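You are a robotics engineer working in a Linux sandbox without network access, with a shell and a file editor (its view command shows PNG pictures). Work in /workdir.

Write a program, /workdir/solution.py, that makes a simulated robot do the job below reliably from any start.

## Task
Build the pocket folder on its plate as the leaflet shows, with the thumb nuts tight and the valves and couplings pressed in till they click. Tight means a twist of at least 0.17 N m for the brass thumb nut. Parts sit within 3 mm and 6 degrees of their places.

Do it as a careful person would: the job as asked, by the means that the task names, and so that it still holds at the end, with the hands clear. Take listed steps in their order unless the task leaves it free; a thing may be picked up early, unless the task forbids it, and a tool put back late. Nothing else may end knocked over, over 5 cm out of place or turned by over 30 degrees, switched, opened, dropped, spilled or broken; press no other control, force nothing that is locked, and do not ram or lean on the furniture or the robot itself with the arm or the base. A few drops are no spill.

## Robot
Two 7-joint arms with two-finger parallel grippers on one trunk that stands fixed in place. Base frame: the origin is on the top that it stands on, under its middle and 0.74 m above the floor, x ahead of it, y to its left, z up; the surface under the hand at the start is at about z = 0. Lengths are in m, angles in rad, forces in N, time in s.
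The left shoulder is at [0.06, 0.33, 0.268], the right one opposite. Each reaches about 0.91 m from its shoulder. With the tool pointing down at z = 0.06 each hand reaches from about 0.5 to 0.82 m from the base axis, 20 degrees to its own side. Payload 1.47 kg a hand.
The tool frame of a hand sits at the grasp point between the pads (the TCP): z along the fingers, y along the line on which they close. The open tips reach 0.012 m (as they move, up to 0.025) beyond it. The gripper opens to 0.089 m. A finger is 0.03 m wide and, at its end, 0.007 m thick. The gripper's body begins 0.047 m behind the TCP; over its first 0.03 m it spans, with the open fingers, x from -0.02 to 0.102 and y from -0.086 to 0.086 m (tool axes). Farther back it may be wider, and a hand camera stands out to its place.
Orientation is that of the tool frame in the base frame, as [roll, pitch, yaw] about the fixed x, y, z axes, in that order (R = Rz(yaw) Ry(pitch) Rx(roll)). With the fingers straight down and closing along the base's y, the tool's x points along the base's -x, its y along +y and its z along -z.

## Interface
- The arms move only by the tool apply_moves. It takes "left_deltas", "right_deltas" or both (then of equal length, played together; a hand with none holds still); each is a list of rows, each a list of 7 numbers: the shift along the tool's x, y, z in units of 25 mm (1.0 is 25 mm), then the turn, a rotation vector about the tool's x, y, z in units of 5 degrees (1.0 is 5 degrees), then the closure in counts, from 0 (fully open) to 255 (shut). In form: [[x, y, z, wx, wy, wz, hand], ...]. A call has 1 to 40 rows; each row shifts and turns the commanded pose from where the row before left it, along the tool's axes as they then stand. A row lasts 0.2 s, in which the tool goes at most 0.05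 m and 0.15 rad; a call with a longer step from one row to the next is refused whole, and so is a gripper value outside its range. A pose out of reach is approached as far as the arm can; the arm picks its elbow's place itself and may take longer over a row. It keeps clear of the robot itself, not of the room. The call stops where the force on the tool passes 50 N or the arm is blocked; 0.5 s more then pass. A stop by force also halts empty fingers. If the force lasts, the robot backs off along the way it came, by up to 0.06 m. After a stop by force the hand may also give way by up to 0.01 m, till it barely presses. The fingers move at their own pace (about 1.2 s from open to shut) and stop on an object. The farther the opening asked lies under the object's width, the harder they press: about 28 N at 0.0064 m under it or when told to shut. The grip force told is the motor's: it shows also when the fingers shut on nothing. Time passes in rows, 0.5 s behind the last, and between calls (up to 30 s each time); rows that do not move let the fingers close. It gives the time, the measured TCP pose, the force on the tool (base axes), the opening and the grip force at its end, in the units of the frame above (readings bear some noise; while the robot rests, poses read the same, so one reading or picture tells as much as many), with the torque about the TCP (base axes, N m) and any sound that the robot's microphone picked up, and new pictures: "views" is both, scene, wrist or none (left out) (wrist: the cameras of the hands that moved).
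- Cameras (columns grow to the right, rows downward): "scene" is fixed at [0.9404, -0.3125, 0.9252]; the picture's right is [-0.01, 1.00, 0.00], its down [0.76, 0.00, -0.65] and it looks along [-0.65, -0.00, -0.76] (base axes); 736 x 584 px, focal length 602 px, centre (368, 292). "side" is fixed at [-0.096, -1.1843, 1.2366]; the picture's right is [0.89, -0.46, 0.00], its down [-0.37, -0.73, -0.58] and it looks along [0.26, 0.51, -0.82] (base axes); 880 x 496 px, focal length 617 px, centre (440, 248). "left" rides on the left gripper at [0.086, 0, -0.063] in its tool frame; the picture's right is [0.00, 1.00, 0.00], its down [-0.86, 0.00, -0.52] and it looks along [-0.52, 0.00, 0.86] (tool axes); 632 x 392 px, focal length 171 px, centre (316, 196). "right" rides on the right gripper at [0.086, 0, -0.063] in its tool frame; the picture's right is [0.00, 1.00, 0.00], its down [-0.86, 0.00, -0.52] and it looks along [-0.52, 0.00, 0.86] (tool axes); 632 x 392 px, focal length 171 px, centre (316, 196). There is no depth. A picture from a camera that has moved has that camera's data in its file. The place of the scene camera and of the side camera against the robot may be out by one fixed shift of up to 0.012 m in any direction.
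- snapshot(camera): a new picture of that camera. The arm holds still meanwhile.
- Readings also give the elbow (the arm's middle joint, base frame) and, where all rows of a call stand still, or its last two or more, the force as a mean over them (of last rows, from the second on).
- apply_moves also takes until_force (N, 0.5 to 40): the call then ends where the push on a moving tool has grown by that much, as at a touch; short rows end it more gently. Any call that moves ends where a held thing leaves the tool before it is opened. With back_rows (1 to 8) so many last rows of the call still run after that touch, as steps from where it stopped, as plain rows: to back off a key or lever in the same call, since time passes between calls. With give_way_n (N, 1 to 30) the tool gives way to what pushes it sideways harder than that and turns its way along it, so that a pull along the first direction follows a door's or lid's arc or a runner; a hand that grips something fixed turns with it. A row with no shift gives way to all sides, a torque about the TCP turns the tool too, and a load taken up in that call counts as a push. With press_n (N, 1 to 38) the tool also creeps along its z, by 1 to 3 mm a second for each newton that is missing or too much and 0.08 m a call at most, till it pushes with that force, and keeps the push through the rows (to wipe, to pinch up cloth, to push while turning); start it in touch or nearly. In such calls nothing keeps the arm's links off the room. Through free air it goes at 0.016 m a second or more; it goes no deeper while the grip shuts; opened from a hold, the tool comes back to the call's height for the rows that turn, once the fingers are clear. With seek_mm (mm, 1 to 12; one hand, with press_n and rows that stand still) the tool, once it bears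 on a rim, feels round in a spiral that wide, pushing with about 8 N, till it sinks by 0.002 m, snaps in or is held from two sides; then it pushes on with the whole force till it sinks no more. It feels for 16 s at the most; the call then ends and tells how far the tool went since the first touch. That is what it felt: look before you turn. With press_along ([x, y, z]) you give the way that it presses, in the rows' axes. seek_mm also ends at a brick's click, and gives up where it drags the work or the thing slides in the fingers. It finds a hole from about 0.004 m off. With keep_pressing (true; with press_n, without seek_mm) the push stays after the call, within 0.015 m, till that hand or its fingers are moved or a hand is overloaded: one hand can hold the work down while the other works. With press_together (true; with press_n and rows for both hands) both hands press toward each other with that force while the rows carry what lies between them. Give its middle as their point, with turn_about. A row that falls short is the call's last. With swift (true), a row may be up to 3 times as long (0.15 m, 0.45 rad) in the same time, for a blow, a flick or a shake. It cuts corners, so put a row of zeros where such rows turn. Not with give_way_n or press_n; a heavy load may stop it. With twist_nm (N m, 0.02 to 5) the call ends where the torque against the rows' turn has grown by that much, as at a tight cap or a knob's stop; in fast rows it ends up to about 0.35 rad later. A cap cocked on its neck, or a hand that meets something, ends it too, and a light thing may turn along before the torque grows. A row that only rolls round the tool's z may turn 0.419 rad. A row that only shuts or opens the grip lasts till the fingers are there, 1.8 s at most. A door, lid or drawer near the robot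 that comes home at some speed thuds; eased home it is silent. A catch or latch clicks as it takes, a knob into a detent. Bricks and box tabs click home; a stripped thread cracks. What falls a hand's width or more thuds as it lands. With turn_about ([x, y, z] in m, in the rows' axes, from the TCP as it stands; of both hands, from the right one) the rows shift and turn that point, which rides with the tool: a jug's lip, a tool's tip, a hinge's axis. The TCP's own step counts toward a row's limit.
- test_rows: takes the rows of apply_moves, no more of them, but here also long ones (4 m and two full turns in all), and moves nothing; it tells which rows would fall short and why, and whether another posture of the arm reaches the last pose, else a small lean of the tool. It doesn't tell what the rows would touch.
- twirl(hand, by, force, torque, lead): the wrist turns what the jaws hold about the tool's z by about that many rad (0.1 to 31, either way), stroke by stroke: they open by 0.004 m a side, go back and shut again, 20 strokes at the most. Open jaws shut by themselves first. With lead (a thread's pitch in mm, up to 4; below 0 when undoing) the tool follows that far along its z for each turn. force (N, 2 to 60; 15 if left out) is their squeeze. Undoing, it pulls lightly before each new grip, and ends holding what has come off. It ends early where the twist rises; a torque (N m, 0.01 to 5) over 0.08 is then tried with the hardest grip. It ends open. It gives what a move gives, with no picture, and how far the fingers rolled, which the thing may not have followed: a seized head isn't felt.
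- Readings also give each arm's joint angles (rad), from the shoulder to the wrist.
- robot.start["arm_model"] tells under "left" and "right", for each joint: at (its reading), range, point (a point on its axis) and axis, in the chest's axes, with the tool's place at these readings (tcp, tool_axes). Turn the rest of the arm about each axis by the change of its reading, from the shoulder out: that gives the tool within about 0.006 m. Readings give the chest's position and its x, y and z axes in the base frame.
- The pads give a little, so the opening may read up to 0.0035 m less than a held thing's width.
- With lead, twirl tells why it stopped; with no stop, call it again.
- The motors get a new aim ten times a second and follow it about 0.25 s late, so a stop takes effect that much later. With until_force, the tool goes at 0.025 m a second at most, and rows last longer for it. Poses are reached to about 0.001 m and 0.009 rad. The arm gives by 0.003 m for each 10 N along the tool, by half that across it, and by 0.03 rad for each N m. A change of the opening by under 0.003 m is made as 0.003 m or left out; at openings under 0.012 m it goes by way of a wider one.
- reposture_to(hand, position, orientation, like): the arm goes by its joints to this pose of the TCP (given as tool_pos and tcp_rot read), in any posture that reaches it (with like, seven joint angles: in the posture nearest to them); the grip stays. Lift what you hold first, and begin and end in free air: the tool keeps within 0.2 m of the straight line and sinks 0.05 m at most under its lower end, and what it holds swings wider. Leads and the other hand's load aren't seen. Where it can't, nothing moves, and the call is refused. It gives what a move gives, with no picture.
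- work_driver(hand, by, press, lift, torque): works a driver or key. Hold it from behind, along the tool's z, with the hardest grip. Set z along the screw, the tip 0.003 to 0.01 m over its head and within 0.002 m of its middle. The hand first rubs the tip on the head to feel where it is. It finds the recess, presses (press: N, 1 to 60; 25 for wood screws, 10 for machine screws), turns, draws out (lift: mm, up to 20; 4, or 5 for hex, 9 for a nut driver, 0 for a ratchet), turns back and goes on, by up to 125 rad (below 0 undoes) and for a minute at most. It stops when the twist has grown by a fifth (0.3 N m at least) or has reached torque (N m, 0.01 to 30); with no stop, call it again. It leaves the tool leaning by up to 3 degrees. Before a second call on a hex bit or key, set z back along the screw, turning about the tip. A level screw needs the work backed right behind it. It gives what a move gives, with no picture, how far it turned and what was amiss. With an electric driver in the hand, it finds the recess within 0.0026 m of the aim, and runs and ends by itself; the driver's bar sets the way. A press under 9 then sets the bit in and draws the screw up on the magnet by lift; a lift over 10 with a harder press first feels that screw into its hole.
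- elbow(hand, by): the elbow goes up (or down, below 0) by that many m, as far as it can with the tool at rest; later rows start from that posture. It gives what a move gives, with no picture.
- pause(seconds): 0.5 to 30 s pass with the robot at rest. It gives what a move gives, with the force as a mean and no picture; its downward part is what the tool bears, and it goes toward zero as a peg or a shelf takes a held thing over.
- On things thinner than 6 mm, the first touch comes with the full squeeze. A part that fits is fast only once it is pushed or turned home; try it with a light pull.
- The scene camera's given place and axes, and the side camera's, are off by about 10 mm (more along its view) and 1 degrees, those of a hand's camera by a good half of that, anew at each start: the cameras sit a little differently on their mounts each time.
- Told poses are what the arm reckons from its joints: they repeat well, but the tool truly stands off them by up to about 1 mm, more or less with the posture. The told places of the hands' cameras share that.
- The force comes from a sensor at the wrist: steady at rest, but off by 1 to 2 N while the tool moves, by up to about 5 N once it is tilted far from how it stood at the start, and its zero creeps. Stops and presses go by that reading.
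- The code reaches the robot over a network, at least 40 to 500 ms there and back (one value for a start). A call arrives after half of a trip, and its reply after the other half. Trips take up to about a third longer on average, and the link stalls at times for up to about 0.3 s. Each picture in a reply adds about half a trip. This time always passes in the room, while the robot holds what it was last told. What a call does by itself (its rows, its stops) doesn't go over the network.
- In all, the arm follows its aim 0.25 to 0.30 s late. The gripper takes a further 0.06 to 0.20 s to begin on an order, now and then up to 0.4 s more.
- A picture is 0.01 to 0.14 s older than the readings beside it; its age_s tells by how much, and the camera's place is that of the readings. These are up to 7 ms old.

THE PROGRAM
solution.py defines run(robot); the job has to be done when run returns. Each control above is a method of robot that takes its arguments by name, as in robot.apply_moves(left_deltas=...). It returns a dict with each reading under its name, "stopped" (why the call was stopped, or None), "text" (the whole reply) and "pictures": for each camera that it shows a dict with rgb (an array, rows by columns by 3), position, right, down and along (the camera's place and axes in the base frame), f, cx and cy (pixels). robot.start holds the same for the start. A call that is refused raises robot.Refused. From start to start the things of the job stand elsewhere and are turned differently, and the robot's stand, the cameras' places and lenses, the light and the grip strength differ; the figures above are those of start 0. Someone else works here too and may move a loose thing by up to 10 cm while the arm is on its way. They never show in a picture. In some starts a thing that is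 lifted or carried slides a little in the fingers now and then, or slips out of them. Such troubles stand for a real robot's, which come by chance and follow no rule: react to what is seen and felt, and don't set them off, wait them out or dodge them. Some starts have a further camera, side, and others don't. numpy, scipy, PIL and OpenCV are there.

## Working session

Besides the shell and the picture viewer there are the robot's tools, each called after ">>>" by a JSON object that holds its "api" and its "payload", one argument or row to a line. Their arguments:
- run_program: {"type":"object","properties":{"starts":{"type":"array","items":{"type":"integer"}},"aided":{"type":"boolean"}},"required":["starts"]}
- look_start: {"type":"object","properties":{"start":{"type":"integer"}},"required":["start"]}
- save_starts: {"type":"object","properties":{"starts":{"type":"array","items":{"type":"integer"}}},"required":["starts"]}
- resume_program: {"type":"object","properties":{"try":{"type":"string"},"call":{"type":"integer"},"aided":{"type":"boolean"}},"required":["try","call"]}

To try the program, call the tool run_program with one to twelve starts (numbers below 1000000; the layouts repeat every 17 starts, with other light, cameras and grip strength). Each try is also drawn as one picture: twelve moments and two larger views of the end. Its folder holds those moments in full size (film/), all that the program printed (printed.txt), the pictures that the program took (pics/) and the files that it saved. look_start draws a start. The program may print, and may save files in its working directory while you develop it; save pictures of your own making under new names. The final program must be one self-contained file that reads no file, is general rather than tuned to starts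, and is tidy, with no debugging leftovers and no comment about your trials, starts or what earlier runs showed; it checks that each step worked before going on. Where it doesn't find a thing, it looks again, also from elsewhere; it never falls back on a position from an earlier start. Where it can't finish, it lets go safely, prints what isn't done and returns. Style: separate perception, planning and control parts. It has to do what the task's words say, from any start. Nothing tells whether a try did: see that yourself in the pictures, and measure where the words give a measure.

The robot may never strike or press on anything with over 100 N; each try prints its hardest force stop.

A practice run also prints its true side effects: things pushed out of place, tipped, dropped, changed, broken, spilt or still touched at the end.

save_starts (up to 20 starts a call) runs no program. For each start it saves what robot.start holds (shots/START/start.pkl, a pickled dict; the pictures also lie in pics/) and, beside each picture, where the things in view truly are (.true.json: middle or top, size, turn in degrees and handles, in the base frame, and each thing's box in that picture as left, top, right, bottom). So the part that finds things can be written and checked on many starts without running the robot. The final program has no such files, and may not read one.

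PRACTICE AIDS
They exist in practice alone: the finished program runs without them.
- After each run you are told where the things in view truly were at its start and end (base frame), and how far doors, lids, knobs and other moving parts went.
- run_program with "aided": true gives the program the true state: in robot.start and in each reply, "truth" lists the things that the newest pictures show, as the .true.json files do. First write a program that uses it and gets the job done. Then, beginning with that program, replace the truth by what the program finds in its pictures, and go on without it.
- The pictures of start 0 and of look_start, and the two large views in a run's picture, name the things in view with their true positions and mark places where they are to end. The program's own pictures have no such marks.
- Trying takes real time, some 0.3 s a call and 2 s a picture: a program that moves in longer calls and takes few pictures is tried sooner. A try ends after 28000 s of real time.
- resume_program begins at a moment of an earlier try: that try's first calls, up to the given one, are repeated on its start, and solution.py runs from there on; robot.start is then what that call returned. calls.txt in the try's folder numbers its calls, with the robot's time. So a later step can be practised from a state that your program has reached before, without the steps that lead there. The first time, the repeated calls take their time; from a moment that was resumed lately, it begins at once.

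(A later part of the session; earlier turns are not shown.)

```bash
cd /workdir; ls; wc -l src/* dev/*.py; cat src/a_geometry.py src/b_models.py
```

```text
bak
data
dev
pics
runs
shots
solution.py
src
start0
   258 src/a_geometry.py
   282 src/b_models.py
   301 src/c1_views.py
   155 src/c2_things.py
   132 src/c3_scene.py
   104 src/d1_robot.py
   164 src/d2_paths.py
   258 src/d3_transfers.py
   172 src/e1_hand.py
   171 src/e2_rig.py
   214 src/f_fitter.py
    44 src/g_job.py
    70 dev/ba_parts.py
    55 dev/ba_parts2.py
    24 dev/ba_pins.py
    36 dev/ba_plate.py
    34 dev/ba_plate14.py
    53 dev/base.py
    49 dev/carve.py
    49 dev/core.py
    22 dev/crops.py
    33 dev/data.py
     6 dev/ed.py
    44 dev/ex.py
    66 dev/hooks.py
     9 dev/lib.py
    15 dev/look.py
    16 dev/m1.py
    13 dev/m2.py
     7 dev/mont.py
    29 dev/p1.py
    19 dev/p2.py
    29 dev/p3.py
    15 dev/rl.py
     8 dev/show.py
     9 dev/spies.py
    14 dev/t1.py
    32 dev/t10.py
    13 dev/t2.py
    18 dev/t3.py
    13 dev/t4.py
    30 dev/t5.py
    11 dev/t6.py
    15 dev/t7.py
    13 dev/t8.py
    12 dev/t9.py
    32 dev/v.py
  3168 total
"""Builds the pocket folder on its plate, step by step as the leaflet shows.

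The file has six parts: geometry, models of the things, perception, planning,
control and the job itself.  Poses are 4 x 4 matrices, lengths are in metres.
"""

import functools
import itertools
from collections import namedtuple

import cv2
import numpy as np
from scipy import ndimage
from scipy.sparse.csgraph import dijkstra
from scipy.spatial import Delaunay
from scipy.spatial.transform import Rotation

MM = 0.001
DEG = np.pi / 180
X, Y, Z = np.eye(3)


# =============================================================================
# Geometry
# =============================================================================

def frame(rotation=np.eye(3), position=(0, 0, 0)):
    pose = np.eye(4)
    pose[:3, :3] = rotation
    pose[:3, 3] = position
    return pose


def shift(vector):
    return frame(position=vector)


def turn(axis, angle):
    return frame(Rotation.from_rotvec(np.asarray(axis, float) * angle).as_matrix())


def planar(x, y, yaw, z=0.0):
    return shift((x, y, z)) @ turn(Z, yaw)


def twist(six):
    """The pose of a small shift (first three numbers) and turn (last three)."""
    return frame(Rotation.from_rotvec(six[3:]).as_matrix(), six[:3])


def untwist(pose):
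    return np.r_[pose[:3, 3], Rotation.from_matrix(pose[:3, :3]).as_rotvec()]


def inverse(pose):
    return frame(pose[:3, :3].T, -pose[:3, :3].T @ pose[:3, 3])


def carry(pose, points):
    return np.asarray(points) @ pose[:3, :3].T + pose[:3, 3]


def raised(pose, height):
    return shift((0, 0, height)) @ pose


def place_of(pose):
    return pose[:3, 3]


def heading(vector):
    return np.arctan2(vector[1], vector[0])


def wrap(angle):
    return (angle + np.pi) % (2 * np.pi) - np.pi


def length(vectors):
    return np.linalg.norm(vectors, axis=-1)


def unit(vectors):
    vectors = np.asarray(vectors, float)
    return vectors / np.maximum(length(vectors), 1e-12)[..., None]


def lean_of(pose):
    """The angle between a pose's z axis and the vertical."""
    return np.arccos(np.clip(pose[2, 2], -1, 1))


def rectangle(x0, x1, y0, y1):
    return np.array([(x0, y0), (x1, y0), (x1, y1), (x0, y1)], float)


def circle(radius, centre=(0, 0), corners=20):
    angles = np.arange(corners) * 2 * np.pi / corners
    return np.c_[np.cos(angles), np.sin(angles)] * radius + centre


def rounded(x0, x1, y0, y1, radius):
    centres = rectangle(x0 + radius, x1 - radius, y0 + radius, y1 - radius)
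    arcs = np.roll(circle(radius, corners=8), 4, 0)
    return np.array([centre + arcs[(2 * i + k) % 8] for i, centre in enumerate(centres)
                     for k in range(3)])


def mirrored(half):
    """Closes the y > 0 half of an outline, given counter-clockwise."""
    return np.array(list(half) + [(x, -y) for x, y in reversed(half) if y], float)


class Boxes:
    """Boxes given by their poses and half sizes."""

    def __init__(self, poses, halves):
        self.poses, self.halves = poses, halves

    def __getitem__(self, index):
        return Boxes(self.poses[index], self.halves[index])

    @staticmethod
    def joined(groups):
        return Boxes(np.concatenate([np.zeros((0, 4, 4))] + [group.poses for group in groups]),
                     np.concatenate([np.zeros((0, 3))] + [group.halves for group in groups]))

    def at(self, poses):
        """These boxes carried by a pose, or by each of a stack of poses in turn."""
        moved = (np.reshape(poses, (-1, 1, 4, 4)) @ self.poses).reshape(-1, 4, 4)
        return Boxes(moved, np.resize(self.halves, (len(moved), 3)))

    def floors(self):
        return self.poses[:, 2, 3] - (np.abs(self.poses[:, 2, :3]) * self.halves).sum(1)

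    def distances(self, points):
        """From each box (rows) to each point (columns)."""
        local = (points - self.poses[:, None, :3, 3]) @ self.poses[:, :3, :3]
        return length(np.maximum(np.abs(local) - self.halves[:, None], 0))

    def gaps(self, others, limit):
        """For each box the gap to the nearest of the others, below 0 where they cut."""
        gaps = np.full(len(self.poses), limit)
        centres, radii = self.poses[:, :3, 3], length(self.halves)
        middle = centres.mean(0)
        others = others[others.distances(middle)[:, 0]
                        < (length(centres - middle) + radii).max() + limit]
        j, i = np.nonzero(others.distances(centres) < radii + limit)
        back = self.poses[i, :3, :3]
        theirs = others.poses[j, :3, :3].transpose(0, 2, 1) @ back
        offset = (others.poses[j, None, :3, 3] - centres[i, None]) @ back
        crossed = np.cross(np.eye(3)[:, None], theirs[:, None]).reshape(-1, 9, 3)
        crossed[length(crossed) < 1e-6] = X
        axes = np.concatenate([np.zeros_like(theirs) + np.eye(3), theirs, unit(crossed)], 1)
        apart = (np.abs((axes * offset).sum(2)) - (np.abs(axes) * self.halves[i, None]).sum(2)
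                 - (np.abs(axes @ theirs.transpose(0, 2, 1)) * others.halves[j, None]).sum(2))
        np.minimum.at(gaps, i, apart.max(1))
        return gaps


class Shape:
    """A thing's form: convex solids, and points on the edges a camera can see.

    The building methods take millimetres.  A weight tells how well an edge
    shows in pictures; edges of weight 0 only hide what lies behind them.
    """

    def __init__(self, spacing=1.5):
        self.spacing = spacing
        self._solids, self._boxes, self._rows = [], [], []

    def _edge(self, a, b, face_a, face_b, sharp, weight, painted=False):
        if weight:
            count = max(1, round(length(b - a) / self.spacing + 0.013))
            for share in (np.arange(count) + 0.5) / count:
                self._rows.append(np.r_[(a + share * (b - a)) * MM, unit(b - a),
                                        face_a, face_b, sharp, weight, painted])

    def loft(self, lower, upper, z0, z1, weight=1.0, rims=(1, 1), at=np.eye(4)):
        """A solid between two counter-clockwise outlines; rims weigh their creases."""
        low = carry(at, np.c_[lower, np.full(len(lower), z0)])
        high = carry(at, np.c_[upper, np.full(len(upper), z1)])
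        up = at[:3, 2]
        sides = unit(np.cross(np.roll(low, -1, 0) - low, high - low))
        for i, side in enumerate(sides):
            j = (i + 1) % len(sides)
            sharp = side @ sides[j] < 0.7
            self._edge(low[j], high[j], side, sides[j], 0.3 * sharp, weight)
            if rims[0] is not None:
                self._edge(low[i], low[j], side, -up, rims[0], weight)
            if rims[1] is not None:
                self._edge(high[i], high[j], side, up, rims[1], weight)
        normals = np.vstack([sides, -up, up])
        through = np.vstack([low, low[0], high[0]]) * MM
        self._solids.append((normals, (normals * through).sum(1), np.vstack([low, high]) * MM))
        both = np.vstack([lower, upper])
        least, most = np.r_[both.min(0), z0], np.r_[both.max(0), z1]
        self._boxes.append((frame(at[:3, :3], carry(at, (least + most) / 2) * MM),
                            (most - least) / 2 * MM))
        return self

    def block(self, x0, x1, y0, y1, z0, z1, **options):
        """A box that shows no edges."""
        return self.prism(rectangle(x0, x1, min(y0, y1), max(y0, y1)), z0, z1, weight=0, **options)

    def prism(self, outline, z0, z1, **options):
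        return self.loft(outline, outline, z0, z1, **options)

    def lathe(self, profile, centre=(0, 0), corners=20, **options):
        """A solid of revolution from (radius, z) pairs with z rising."""
        for (r0, z0), (r1, z1) in zip(profile, profile[1:]):
            if z1 > z0:
                self.loft(circle(r0, centre, corners), circle(r1, centre, corners),
                          z0, z1, **options)
        return self

    def mark(self, outline, z, weight=1.0, painted=False, at=np.eye(4)):
        """The rim of a hole, the border of a patch or a painted line on a top face."""
        points = carry(at, np.c_[outline, np.full(len(outline), z)])
        for a, b in zip(points, np.roll(points, -1, 0)):
            self._edge(a, b, at[:3, 2], at[:3, 2], 1, weight, painted)
        return self

    def done(self):
        rows = np.array(self._rows).reshape(-1, 15)
        self.points, self.tangents = rows[:, :3], rows[:, 3:6]
        self._face_a, self._face_b = rows[:, 6:9], rows[:, 9:12]
        self._sharp, self._weight = rows[:, 12], rows[:, 13]
        self.painted = rows[:, 14] > 0
        self.corners = np.vstack([solid[2] for solid in self._solids])
        self.boxes = Boxes(*map(np.array, zip(*self._boxes)))
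        self.middle = (self.corners.min(0) + self.corners.max(0)) / 2
        self.radius = length(self.corners - self.middle).max()
        return self

    def hides(self, eye, points, grown=-0.15 * MM):
        """Which points this shape hides from the eye, both in its own frame."""
        hidden = np.zeros(len(points), bool)
        rays = eye - points
        offsets = self.boxes.poses[:, None, :3, 3] - points
        shares = np.clip((offsets * rays).sum(2) / (rays ** 2).sum(1), 0, 1)
        close = length(offsets - shares[..., None] * rays) < length(self.boxes.halves)[:, None] + grown
        for i in np.flatnonzero(close.any(1)):
            normals, levels, _ = self._solids[i]
            slope = rays[close[i]] @ normals.T
            slope[np.abs(slope) < 1e-12] = 1e-12
            cut = (levels + grown - points[close[i]] @ normals.T) / slope
            enter = np.where(slope < 0, cut, 0).max(1, initial=0)
            leave = np.where(slope > 0, cut, 1).min(1, initial=1)
            hidden[close[i]] |= enter < leave
        return hidden

    def facing(self, eyes):
        """The weight of each edge point (columns) as it faces each eye (rows)."""
        rays = np.reshape(eyes, (-1, 1, 3)) - self.points
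        front_a = (rays * self._face_a).sum(2) > 0
        front_b = (rays * self._face_b).sum(2) > 0
        return self._weight * np.where(front_a != front_b, 1, self._sharp * front_a)


# =============================================================================
# Models
# =============================================================================

FULL_OPENING = 88.8 * MM
PAD_HALF = 15 * MM
FINGER_BOXES, VISIBLE_BOXES = 4, 8


def pointing(yaw, tilt=0.0):
    """The tool with its camera toward the yaw; with no tilt the fingers point straight down."""
    return turn(Z, yaw) @ turn(X, np.pi) @ turn(Y, tilt)


def tip_reach(opening):
    """How far the fingertips reach beyond the TCP; they swing on 55 mm links."""
    return np.sqrt(55 ** 2 - (opening / MM / 2 - 8.95) ** 2) * MM - 30 * MM


@functools.lru_cache(maxsize=None)
def _gripper(opening_mm):
    half, tip = opening_mm / 2, tip_reach(opening_mm * MM) / MM
    shape = Shape()
    for side in (1, -1):
        shape.block(-15, 15, side * half, side * (half + 7), tip - 12, tip)
        shape.block(-15, 15, side * half, side * (half + 14), tip - 40, tip - 12)
    for side in (1, -1):
        shape.block(-18, 18, side * (half + 4), side * (half + 30), -47, tip - 34)
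    wide = max(54, half + 45)
    shape.block(-28, 28, -wide, wide, -80, -45)
    shape.block(-41, 41, -52, 52, -175, -80)
    shape.block(-66, -35, -20, 20, -119, -71)
    shape.block(35, 100, -12, 12, -168, -88)
    shape.block(-18, 18, -18, 18, -18, 18, at=shift((93, 0, -75)) @ turn(Y, -31 * DEG))
    return shape.done()


def gripper(opening):
    """The gripper in its tool frame: the finger boxes come first, the camera comes last."""
    return _gripper(round(opening / MM * 2) / 2)


# The plate's frame has x toward the leaflet and its origin on the table.
PLATE_TOP = 14
POCKET = mirrored([(88, 66), (-20, 60), (-50, 0)])
KNOB_X = 28.3
BAR_OFFSET, CYLINDER_SPAN = 21, 66


def _fold_frames():
    """For each folded edge of the pocket a frame at its middle, with y pointing outward."""
    frames = []
    for a, b in zip(POCKET, POCKET[1:]):
        frames.append(planar(*(a + b) / 2 * MM, heading(a - b), PLATE_TOP * MM))
    return frames


TEMPLATE_SEAT = planar(KNOB_X * MM, 0, 0, PLATE_TOP * MM)
BAR_SEATS = [fold @ shift((0, BAR_OFFSET * MM, 0)) for fold in _fold_frames()]
CYLINDER_SEATS = [seat @ planar(0, CYLINDER_SPAN * MM, -90 * DEG) for seat in BAR_SEATS]
BAR_HOLES = (32, 20, 20, 32)
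MANIFOLD_SEAT = planar(124 * MM, 0, -90 * DEG, PLATE_TOP * MM)
NUT_SEAT = shift((0, 0, 30 * MM))
VALVE_SEAT = shift((33 * MM, 0, 30 * MM))
RED_SEAT, GREEN_SEAT = shift((-20 * MM, 0, 22 * MM)), shift((20 * MM, 0, 22 * MM))


def _plate():
    shape = Shape(4).prism(rectangle(-149, 149, -184, 184), 0, PLATE_TOP, rims=(0, 0))
    shape.mark(mirrored([(88.2, 66.25), (-20.2, 60.2), (-50.35, 0)]), PLATE_TOP, 2, painted=True)
    pins = [((64, y), 3, 9) for y in (36, -36)] + [((124, 48), 3, 15), ((124, -48), 4.5, 15)]
    for seat, hole in zip(BAR_SEATS, BAR_HOLES):
        pins += [(carry(seat, (x * MM, 0, 0))[:2] / MM, 3, 9) for x in (hole, -hole)]
    pins += [(place_of(seat)[:2] / MM, 3, 41) for seat in CYLINDER_SEATS]
    for centre, radius, height in pins:
        shape.prism(circle(radius, centre, 8), PLATE_TOP, PLATE_TOP + height, weight=0)
    return shape.done()


def _template():
    shape = Shape(3).prism(POCKET - (KNOB_X, 0), 0, 2, rims=(0, 0))
    shape.lathe([(7, 2), (7, 10)], rims=(0, 0), weight=0.5)
    shape.lathe([(11, 10), (11, 23), (9.5, 24.5)], rims=(0, 0))
    for y in (36, -36):
        shape.mark(circle(3.6, (64 - KNOB_X, y), 12), 2, 0.5)
    return shape.done()


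def _bar(half, hole):
    outline = np.array([(4 - half, -17), (half - 4, -17), (half, -8), (half, 11), (-half, 11),
                        (-half, -8)])
    shape = Shape().prism(outline, 0, 3, rims=(0, 0))
    shape.prism(rectangle(-11, 11, -11, 11), 3, 15, rims=(None, 0.3))
    shape.lathe([(2.9, 15), (2.9, 25.5), (2, 27)], corners=12, rims=(0, 0), weight=0.5)
    for x in (hole, -hole):
        shape.mark(circle(3.6, (x, 0), 16), 3, 0.6)
    return shape.done()


def _cylinder():
    shape = Shape().prism(rounded(-12.8, 42.9, -15, 15, 2), 0, 30, rims=(0, 0.2))
    shape.lathe([(2.5, 43), (2.5, 58)], corners=12, rims=(None, None), weight=0.4,
                at=shift((0, 0, 19.5)) @ turn(Y, 90 * DEG))
    shape.lathe([(8, 16.5), (8, 23.3)], (CYLINDER_SPAN, 0), rims=(0, 0.5), weight=0.6)
    shape.mark(circle(3.6, (CYLINDER_SPAN, 0), 16), 23.3, 0.6).mark(circle(3.6, corners=16), 30)
    return shape.mark(circle(3.25, (33, 0), 16), 30).mark(circle(5.75, (33, 0)), 30).done()


def _nut():
    shape = Shape(2).lathe([(7, 0), (7, 4)], weight=0)
    shape.lathe([(12.5, 4), (12.5, 14)], corners=32, rims=(0, 0.5))
    return shape.mark(circle(2.8, corners=16), 14).done()


def _valve():
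    shape = Shape().lathe([(1.5, -11), (2.4, -9.5), (2.4, 0)], corners=12, rims=(0, 0), weight=0.7)
    shape.lathe([(7, 0), (7, 15.7)], rims=(0.4, 0.4))
    return shape.lathe([(5.4, 15.7), (5.4, 24)], rims=(0, 0.3), weight=0.7).done()


def _coupling():
    shape = Shape().lathe([(2.8, -12.2), (3.75, -10.7), (3.75, 0)], corners=16, rims=(0, 0))
    shape.lathe([(8.7, 0), (8.7, 19.8)], corners=24, rims=(0.3, 0.3))
    return shape.lathe([(4.7, 19.8), (4.7, 29), (3.7, 32)], corners=16, rims=(0, 0)).done()


def _manifold():
    shape = Shape(2).prism(rounded(-62, 62, -15, 15, 3), 0, 22, rims=(0, 1), weight=0.6)
    for x, radius in ((-20, 12.45), (20, 12.45), (-20, 4.4), (20, 4.4), (-48, 3.5), (48, 5)):
        shape.mark(circle(radius, (x, 0), 32 if radius > 5 else 16), 22)
    return shape.done()


def _rack():
    shape = Shape(3).prism(rounded(-76, 76, -39, 39, 3), 0, 16, rims=(0, 0.3))
    for x in (-54.8, -18.3, 18.3, 54.8):
        shape.mark(circle(4.1, (x, 19.8), 12), 16)
    for x in (-25.4, 25.4):
        shape.mark(circle(5.1, (x, -18.8), 12), 16)
    return shape.done()


def _leaflet():
    """The leaflet on its stand: x points away from the plate, the origin is at its foot."""
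    page = shift((0, 0, -2)) @ turn(Z, -90 * DEG) @ turn(X, 60 * DEG)
    shape = Shape(8).prism(rectangle(-209, 209, 10, 308), -3, 0, at=page, weight=0.4, rims=(None, 0))
    for picture in ([(-174.5, 261.5), (-105, 244.5), (-125, 205.5), (-195, 223)],
                    [(-131.2, 95.7), (-40.3, 73.8), (-66, 22.2), (-159.7, 44.7)],
                    rectangle(59, 142, 22, 89)):
        shape.mark(np.array(picture), 0, at=page)
    shape.block(5, 200, -205, 205, 0, 6).block(85, 200, -150, 150, 0, 135)
    return shape.done()


def _foot():
    """The flange on which an arm stands, with its plugs."""
    shape = Shape().block(-92, -40, -28, 28, 15, 56)
    for angle in range(0, 180, 30):
        shape.block(-63, 63, -17, 17, 0, 11, at=turn(Z, angle * DEG))
    return shape.done()


def _mast_foot():
    """The foot of the mast between the arms, with its motor and bracket."""
    shape = Shape().block(-32, 32, -32, 32, 40, 88).block(-110, 71, -24, 24, 88, 108)
    for angle in range(0, 180, 30):
        shape.block(-47, 47, -12.5, 12.5, 0, 40, at=turn(Z, angle * DEG))
    return shape.done()


def _surroundings():
    """Where furniture may stand round the table, in the frame of the plate at its middle."""
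    shape = Shape().block(520, 1500, -1500, 1500, -500, 1500)
    for side in (1, -1):
        shape.block(420, 1500, side * 560, side * 1500, -500, 1500)
        shape.block(-900, 1500, side * 780, side * 1500, -500, 220)
    return shape.done()


PLATE, LEAFLET, FOOT, MAST_FOOT = _plate(), _leaflet(), _foot(), _mast_foot()
SURROUNDINGS = _surroundings()
UPRIGHT, LYING = np.eye(4), turn(Y, 90 * DEG)


# Where the pads can take hold, in mm: the point between them, the axis along which they close,
# the width there, how far the hold reaches to either side, and how deep below the point the
# tips should go and may go.
Site = namedtuple("Site", "point axis width reach depth deepest cost", defaults=[0])


class Kind:
    """What the things of one kind share.

    tones: the colours that give it away; they show at the core points (mm).
    rests: the ways in which it lies on a flat top.
    entry: how far above its seat it first meets a pin or a hole (mm).
    chance: the evidence that clutter may give for it.
    """

    def __init__(self, name, count, shape, tones, core, sites=(), entry=0, rests=(UPRIGHT,),
                 is_round=False, chance=0.5):
        self.name, self.count, self.shape, self.tones = name, count, shape, tones
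        self.core, self.sites, self.entry = np.array(core) * MM, sites, entry * MM
        self.is_round, self.chance = is_round, chance
        self.anchor = self.core.mean(0)
        self.rests = []
        for rest in rests:
            x, y, _ = carry(rest, self.anchor)
            self.rests.append(shift((-x, -y, -carry(rest, shape.corners)[:, 2].min())) @ rest)


def _row(start, end):
    return np.linspace(start, end, 6)


def _ring(radius, x, z):
    return np.c_[circle(radius, (x, 0), 6), np.full(6, z)]


def _all_round(height, *sizes):
    return [Site((0, 0, height), (x, y, 0), *sizes) for x, y in circle(1, corners=12)[:6]]


def _bar_kind(name, half, hole):
    sites = [Site((0, 0, 10), Y, 22, 11, 5, 5.3), Site((0, 0, 10), X, 22, 11, 5, 5.3, 0.3)]
    return Kind(name, 2, _bar(half, hole), ["dark"], _row((6 - half, -7, 5), (half - 6, -7, 5)),
                sites, entry=9)


def _plug_kind(name, count, shape, tone, radius, body, stem):
    """A part that lies on its side and is pushed into its hole stem first."""
    least, most = shape.corners[:, 2].min() / MM, shape.corners[:, 2].max() / MM
    sites = [Site((0, 0, body / 2), Y, 2 * radius, body / 2, radius - 1.5, radius - 1.5),
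             Site((0, 0, (least + most) / 2), Z, most - least, 2, 5, 5, 3)]
    core = _row((-0.57 * radius, 0, 0.25 * body), (-0.57 * radius, 0, 0.75 * body))
    return Kind(name, count, shape, [tone], core, sites, stem, [LYING], True, chance=0.3)


RACK = Kind("rack", 1, _rack(), ["wood"], _row((-60, 0, 16), (60, 0, 16)))
TEMPLATE = Kind("template", 1, _template(), ["dark"], _ring(5, 0, 19),
                _all_round(17, 22, 2, 8, 12), entry=9)
LONG_BAR, SHORT_BAR = _bar_kind("long bar", 48, 32), _bar_kind("short bar", 28, 20)
CYLINDER = Kind("cylinder", 4, _cylinder(), ["blue"], _row((-7, 0, 22), (37, 0, 22)),
                [Site((17, 0, 20), Y, 30, 22, 9, 15)], entry=41)
NUT = Kind("thumb nut", 4, _nut(), ["brass", "light"], _ring(8, 0, 12),
           _all_round(9, 23.5, 2, 5.5, 7), entry=11, is_round=True)
VALVE = _plug_kind("valve", 4, _valve(), "light", 7, 15.7, 11)
MANIFOLD = Kind("manifold", 1, _manifold(), ["red"], _ring(8.5, -20, 22),
                [Site((0, 0, 13), Y, 30, 25, 7, 9)], entry=15)
RED_COUPLING, GREEN_COUPLING = (_plug_kind(f"{tone} coupling", 1, _coupling(), tone, 8.7, 19.8, 12.2)
                                for tone in ("red", "green"))
PLUGS = [VALVE, RED_COUPLING, GREEN_COUPLING]
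KINDS = [RACK, TEMPLATE, LONG_BAR, SHORT_BAR, CYLINDER, NUT, MANIFOLD] + PLUGS


class Body:
    """A shape at a pose."""

    def __init__(self, shape, pose):
        self.shape, self.pose = shape, pose

    @property
    def middle(self):
        return carry(self.pose, self.shape.middle)

    @property
    def boxes(self):
        return self.shape.boxes.at(self.pose)

    def hides(self, eye, points, grown=0.0):
        back = inverse(self.pose)
        return self.shape.hides(carry(back, eye), carry(back, points), grown)


class Thing(Body):
    """A part, with the evidence and pixel size of its best view and the support of all views."""

    def __init__(self, kind, pose, evidence=0.0, pixel=np.inf, support=0.0):
        super().__init__(kind.shape, pose)
        self.kind, self.evidence, self.pixel, self.support = kind, evidence, pixel, support
```

```bash
cd /workdir; cat src/d1_robot.py src/d2_paths.py
```

```text
# =============================================================================
# Planning
# =============================================================================

JOINT_LOW = np.array([-3.054, -2.025, -3.054, -0.052, -3.054, -1.15, -3.054])
JOINT_HIGH = np.array([3.054, 2.059, 3.054, 3.159, 3.054, 3.107, 3.054])
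UPPER_ARM = np.array([0.0525, 0, 0.293])
FOREARM = np.array([-0.0775, 0, 0.3425])
WRIST_TO_TCP = np.array([-0.076, 0, 0.247])
FLANGE = turn(Z, np.pi)

# Balls (x, y, z, radius in mm) that cover the right arm's links, from the foot to the wrist.
LINK_BALLS = [
    [(0, 0, z, 47) for z in (-250, -220, -190, -160, -130)],
    [(0, 0, -110, 47), (0, -20, -60, 47), (0, -20, 0, 47)],
    [(0, 30, 0, 47), (0, 65, 30, 45), (0, 70, 90, 45), (0, 45, 120, 45), (0, 0, 120, 47),
     (0, 0, 170, 45)],
    [(-52, 0, -80, 44), (-40, 10, -40, 44), (0, 25, 0, 44)],
    [(0, -20, 0, 43), (0, -65, 0, 40), (-40, -65, 40, 40), (-77, -60, 80, 40), (-77, 0, 90, 42),
     (-77, 0, 150, 40)],
    [(0, 0, -170, 40), (0, -20, -120, 37), (0, -55, -70, 30), (0, -62, 0, 36)],
    [(0, 20, 0, 40), (-40, 0, 0, 42), (-76, 0, 0, 40), (-76, 0, 50, 40)],
]
BALL_LINK = np.concatenate([[link] * len(balls) for link, balls in enumerate(LINK_BALLS)])
BALL_PAIRS = np.nonzero(BALL_LINK[:, None] >= BALL_LINK + 3 + (BALL_LINK[:, None] < 5))
MAST_BALLS = MM * np.array(
    [(0, 0, z, 25) for z in range(20, 130, 20)]
    + [(-8 - 152 * s, 0, 120 + 630 * s, 24) for s in np.linspace(0, 1, 24)] + [(-120, 0, 820, 80)])


def turns(axis, angles):
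    """A stack of poses, each turned about the y or z axis."""
    a, b = (0, 1) if axis is Z else (2, 0)
    poses = np.zeros(np.shape(angles) + (4, 4)) + np.eye(4)
    poses[..., a, a] = poses[..., b, b] = np.cos(angles)
    poses[..., b, a] = np.sin(angles)
    poses[..., a, b] = -poses[..., b, a]
    return poses


class Linkage:
    """Forward and inverse kinematics of one arm.  Joints count as on the right arm."""

    def __init__(self, side, start):
        mirror = -1 if side == "left" else 1
        self.signs = np.array([mirror, 1, mirror, 1, mirror, 1, mirror])
        self.shoulder = np.add(start["chest position"], start["arm_model"][side]["point"][1])
        balls = np.concatenate(LINK_BALLS) * MM
        self.centres, self.radii = balls[:, :3] * (1, mirror, 1), balls[:, 3]

    def frames(self, joints):
        """The poses of the foot, the six links and the tool, for rows of joint angles."""
        q = np.atleast_2d(joints).T
        steps = [turns(Z, q[0]), turns(Y, q[1]), turns(Z, q[2]) @ shift(UPPER_ARM),
                 turns(Y, q[3]), shift(FOREARM) @ turns(Z, q[4]), turns(Y, q[5]),
                 shift(WRIST_TO_TCP) @ turns(Z, q[6]) @ FLANGE]
        poses = [np.tile(shift(self.shoulder), (q.shape[1], 1, 1))]
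        for step in steps:
            poses.append(poses[-1] @ step)
        return np.stack(poses, 1)

    def tool(self, joints):
        return self.frames(joints)[:, -1]

    def balls(self, frames):
        links = frames[:, BALL_LINK]
        return np.einsum("nbij,bj->nbi", links[..., :3, :3], self.centres) + links[..., :3, 3]

    def solve(self, pose, rolls=np.linspace(-2.85, 2.85, 58), spare=0.1):
        """All postures that reach the pose with the last joint at one of the given angles."""
        sixth = pose @ FLANGE @ turns(Z, -rolls) @ shift(-WRIST_TO_TCP)
        span = np.einsum("nji,nj->ni", sixth[:, :3, :3], sixth[:, :3, 3] - self.shoulder)
        upper, fore = length(UPPER_ARM), length(FOREARM)
        straight = np.arccos(UPPER_ARM @ FOREARM / (upper * fore))
        found = []
        with np.errstate(invalid="ignore"):
            q4 = straight + np.arccos((length(span) ** 2 - upper ** 2 - fore ** 2)
                                      / (2 * upper * fore))
            local = turns(Y, -q4)[:, :3, :3] @ UPPER_ARM + FOREARM
            spread = np.arccos(local[:, 2] / np.hypot(span[:, 0], span[:, 2]))
            for branch in (spread, -spread):
                q6 = wrap(np.arctan2(-span[:, 0], span[:, 2]) + branch)
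                fifth = np.einsum("nij,nj->ni", turns(Y, q6)[:, :3, :3], span)
                q5 = wrap(np.arctan2(0, local[:, 0]) - np.arctan2(fifth[:, 1], fifth[:, 0]))
                third = sixth @ turns(Y, -q6) @ turns(Z, -q5) @ turns(Y, -q4)
                for sign in (1, -1):
                    found.append(np.c_[np.arctan2(sign * third[:, 1, 2], sign * third[:, 0, 2]),
                                       sign * np.arccos(third[:, 2, 2]),
                                       np.arctan2(sign * third[:, 2, 1], -sign * third[:, 2, 0]),
                                       q4, q5, q6, rolls])
            found = np.vstack(found)
            within = ((found > JOINT_LOW + spare) & (found < JOINT_HIGH - spare)).all(1)
            return found[within & (found[:, 3] > straight + 0.35)]

    def follow(self, joints, pose):
        """The posture at a nearby pose that lies nearest to the given one, or None."""
        found = self.solve(pose, joints[6] + np.linspace(-0.5, 0.5, 21), spare=0.05)
        if len(found):
            nearest = found[length(found - joints).argmin()]
            if np.abs(nearest - joints).max() < 0.8:
                return nearest
        return None


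class Workspace:
    """Tells how much room an arm has among the things, the robot itself and the room."""

    LIMIT = 0.03
    SELF_MARGIN = 0.012
    LINK_MARGIN = 0.02
    BEHIND = -0.55

    def __init__(self, arm, other_balls, obstacles, floor, opening, load=None):
        self.arm, self.obstacles, self.floor = arm, obstacles, floor
        self.balls = np.vstack([MAST_BALLS, other_balls])
        self.tool = Boxes.joined([gripper(opening).boxes] + ([load] if load else []))

    def tool_room(self, poses):
        """The gap between the gripper with its load and the things or the floor set for it."""
        boxes = self.tool.at(poses)
        gaps = np.minimum(boxes.gaps(self.obstacles, self.LIMIT), boxes.floors() - self.floor)
        return gaps.reshape(-1, len(self.tool.poses)).min(1)

    def arm_room(self, joints):
        """What is left of the margins round the links, and between the robot's own parts."""
        frames = self.arm.frames(joints)
        centres, radii = self.arm.balls(frames), self.arm.radii
        a, b = BALL_PAIRS
        own = (length(centres[:, a] - centres[:, b]) - radii[a] - radii[b]).min(1)
        outer, outer_radii = centres[:, BALL_LINK > 1], radii[BALL_LINK > 1]
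        others = (length(outer[:, :, None] - self.balls[:, :3]) - self.balls[:, 3]).min(2)
        near = np.concatenate([centres[:, BALL_LINK < 5],
                               np.zeros((len(frames), 1, 1)) + self.balls[:, :3]], 1)
        local = (near - frames[:, -1, None, :3, 3]) @ frames[:, -1, :3, :3]
        tool = self.tool.distances(local.reshape(-1, 3)).min(0).reshape(len(frames), -1)
        tool -= np.r_[radii[BALL_LINK < 5], self.balls[:, 3]]
        things = np.minimum(outer[..., 0] - self.BEHIND, outer[..., 2])
        tall = self.obstacles[self.obstacles.halves.max(1) > 0.02]
        things = np.minimum(things, tall.distances(outer.reshape(-1, 3))
                            .min(0, initial=1).reshape(things.shape))
        robot = np.min([own, (others - outer_radii).min(1), tool.min(1)], 0)
        return np.minimum(robot - self.SELF_MARGIN,
                          (things - outer_radii).min(1) - self.LINK_MARGIN)

    def postures(self, pose, near):
        """Yields free postures at a pose as (cost, joints), the best first and no two alike."""
        joints = self.arm.solve(pose)
        costs = strain(joints) + 0.2 * joint_distance(joints, near)
        rooms = np.full(len(joints), np.nan)
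        while costs.min(initial=np.inf) < np.inf:
            best = costs.argmin()
            if np.isnan(rooms[best]):
                batch = np.argsort(np.where(np.isnan(rooms), costs, np.inf))[:24]
                batch = batch[np.isnan(rooms[batch]) & (costs[batch] < np.inf)]
                rooms[batch] = self.arm_room(joints[batch])
                costs[batch] += np.where(rooms[batch] > 0, cramp(rooms[batch]), np.inf)
            else:
                yield costs[best], joints[best]
                costs[joint_distance(joints, joints[best]) < 0.35] = np.inf


def joint_distance(a, b):
    return length((a - b) * (1, 1, 0.8, 0.8, 0.6, 0.6, 0.3))


def cramp(room):
    return 50 * np.maximum(0.025 - room, 0)


def strain(joints):
    """How awkward postures are: near the joints' ends, with a low elbow or a twisted or flipped wrist."""
    spare = np.minimum(joints - JOINT_LOW, JOINT_HIGH - joints)
    return (3 * np.maximum(0.45 - spare, 0).sum(-1) + 0.25 * np.abs(joints[..., 4])
            + 0.1 * np.abs(joints[..., 2]) + np.maximum(np.abs(joints[..., [2, 4]]) - 1.6, 0).sum(-1)
            + 2 * np.maximum(np.abs(joints[..., 1]) - 0.9, 0)
            + 2 * np.maximum(0.35 - np.abs(np.sin(joints[..., 5])), 0)
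            + 1.5 * (joints[..., 5] < 0) + 6 * np.maximum(joints[..., 3] - 2.85, 0))


class PathPlanner:
    """Finds ways through joint space that keep clear of everything."""

    TOOL_MARGIN = 0.015

    def __init__(self, space, start, goal):
        self.space, self.start, self.goal = space, start, goal
        ends = np.array([start, goal])
        self.arm_margin = min(0.01, space.arm_room(ends).min() - 0.002)
        self.tool_margin = min(self.TOOL_MARGIN,
                               space.tool_room(space.arm.tool(ends)).min() - 0.002)

    def _clear(self, joints):
        """Which postures keep the margins, with the hand low and not pointing up."""
        tools = self.space.arm.tool(joints)
        clear = (tools[:, 2, 2] < 0.4) & (tools[:, 2, 3] < 0.7)
        for check in (lambda: self.space.tool_room(tools[clear]) >= self.tool_margin,
                      lambda: self.space.arm_room(joints[clear]) >= self.arm_margin):
            if clear.any():
                clear[clear] = check()
        return clear

    def _free(self, a, b):
        line = np.linspace(a, b, int(joint_distance(a, b) / 0.04) + 2)
        return self._clear(line[::6]).all() and self._clear(line).all()

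    def _waypoints(self, seed, count=120):
        """Postures near the straight way, and easy ones all round with the hand pointing down."""
        random = np.random.default_rng(seed)
        between = self.start + random.uniform(-0.1, 1.1, (2 * count, 1)) * (self.goal - self.start)
        near, easy = between[:count], between[count:]
        near += random.normal(size=near.shape) * random.uniform(0.05, 0.5, (count, 1))
        easy[:, :5] = np.c_[easy[:, 0], np.zeros((count, 4))] \
            + random.uniform((-1, -1.2, -0.4, 1.3, -0.4), (1, 0.5, 0.4, 2.8, 0.4), (count, 5))
        easy[:, 5] = np.pi - easy[:, 1] - easy[:, 3] + random.uniform(-0.7, 0.4, count)
        points = np.clip(between, JOINT_LOW + 0.15, JOINT_HIGH - 0.15)
        return points[self._clear(points)]

    def plan(self, patience, variant=0):
        """The postures to go through, ending with the goal, or None.  Variants take detours."""
        if not variant and self._free(self.start, self.goal):
            return self._in_pieces([self.start, self.goal])
        points = np.vstack([self.start, self.goal, self._waypoints(variant)])
        places = self.space.arm.tool(points)[:, :3, 3]
        costs = joint_distance(points[:, None], points) + 2 * length(places[:, None] - places) + 0.3
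        costs[0, 1] = costs[1, 0] = 0
        free = set()
        for _ in range(patience):
            onward = dijkstra(costs, indices=1, return_predecessors=True)[1]
            path = [0]
            while path[-1] > -1 and path[-1] != 1:
                path.append(onward[path[-1]])
            if path[-1] != 1:
                return None
            for a, b in reversed(list(zip(path, path[1:]))):
                if (a, b) not in free and not self._free(points[a], points[b]):
                    costs[a, b] = costs[b, a] = 0
                    break
                free.add((a, b))
            else:
                return self._in_pieces(points[path])
        return None

    def _in_pieces(self, path):
        """Cuts a path into pieces in which the tool goes nearly straight and doesn't sink."""
        pieces = []
        for a, b in zip(path, path[1:]):
            places = self.space.arm.tool(np.linspace(a, b, 12))[:, :3, 3]
            along = unit(places[-1] - places[0])
            aside = length(np.cross(places - places[0], along)).max()
            overshoot = length(places - (places[0] + places[-1]) / 2).max() \
                - length(places[-1] - places[0]) / 2
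            sink = min(places[0, 2], places[-1, 2]) - places[:, 2].min()
            if max(aside, overshoot) > 0.13 or sink > 0.03:
                pieces += self._in_pieces([a, (a + b) / 2, b])
            else:
                pieces.append(b)
        return pieces


def arm_balls(arm, joints):
    """An arm with its gripper as rows of centre and radius."""
    frames = arm.frames(joints)
    hand = np.array([(0, 0, -0.14, 0.06), (0, 0, -0.07, 0.09), (0, 0, -0.01, 0.065),
                     (0.08, 0, -0.1, 0.06)])
    return np.r_[np.c_[arm.balls(frames)[0], arm.radii],
                 np.c_[carry(frames[0, -1], hand[:, :3]), hand[:, 3]]]
```

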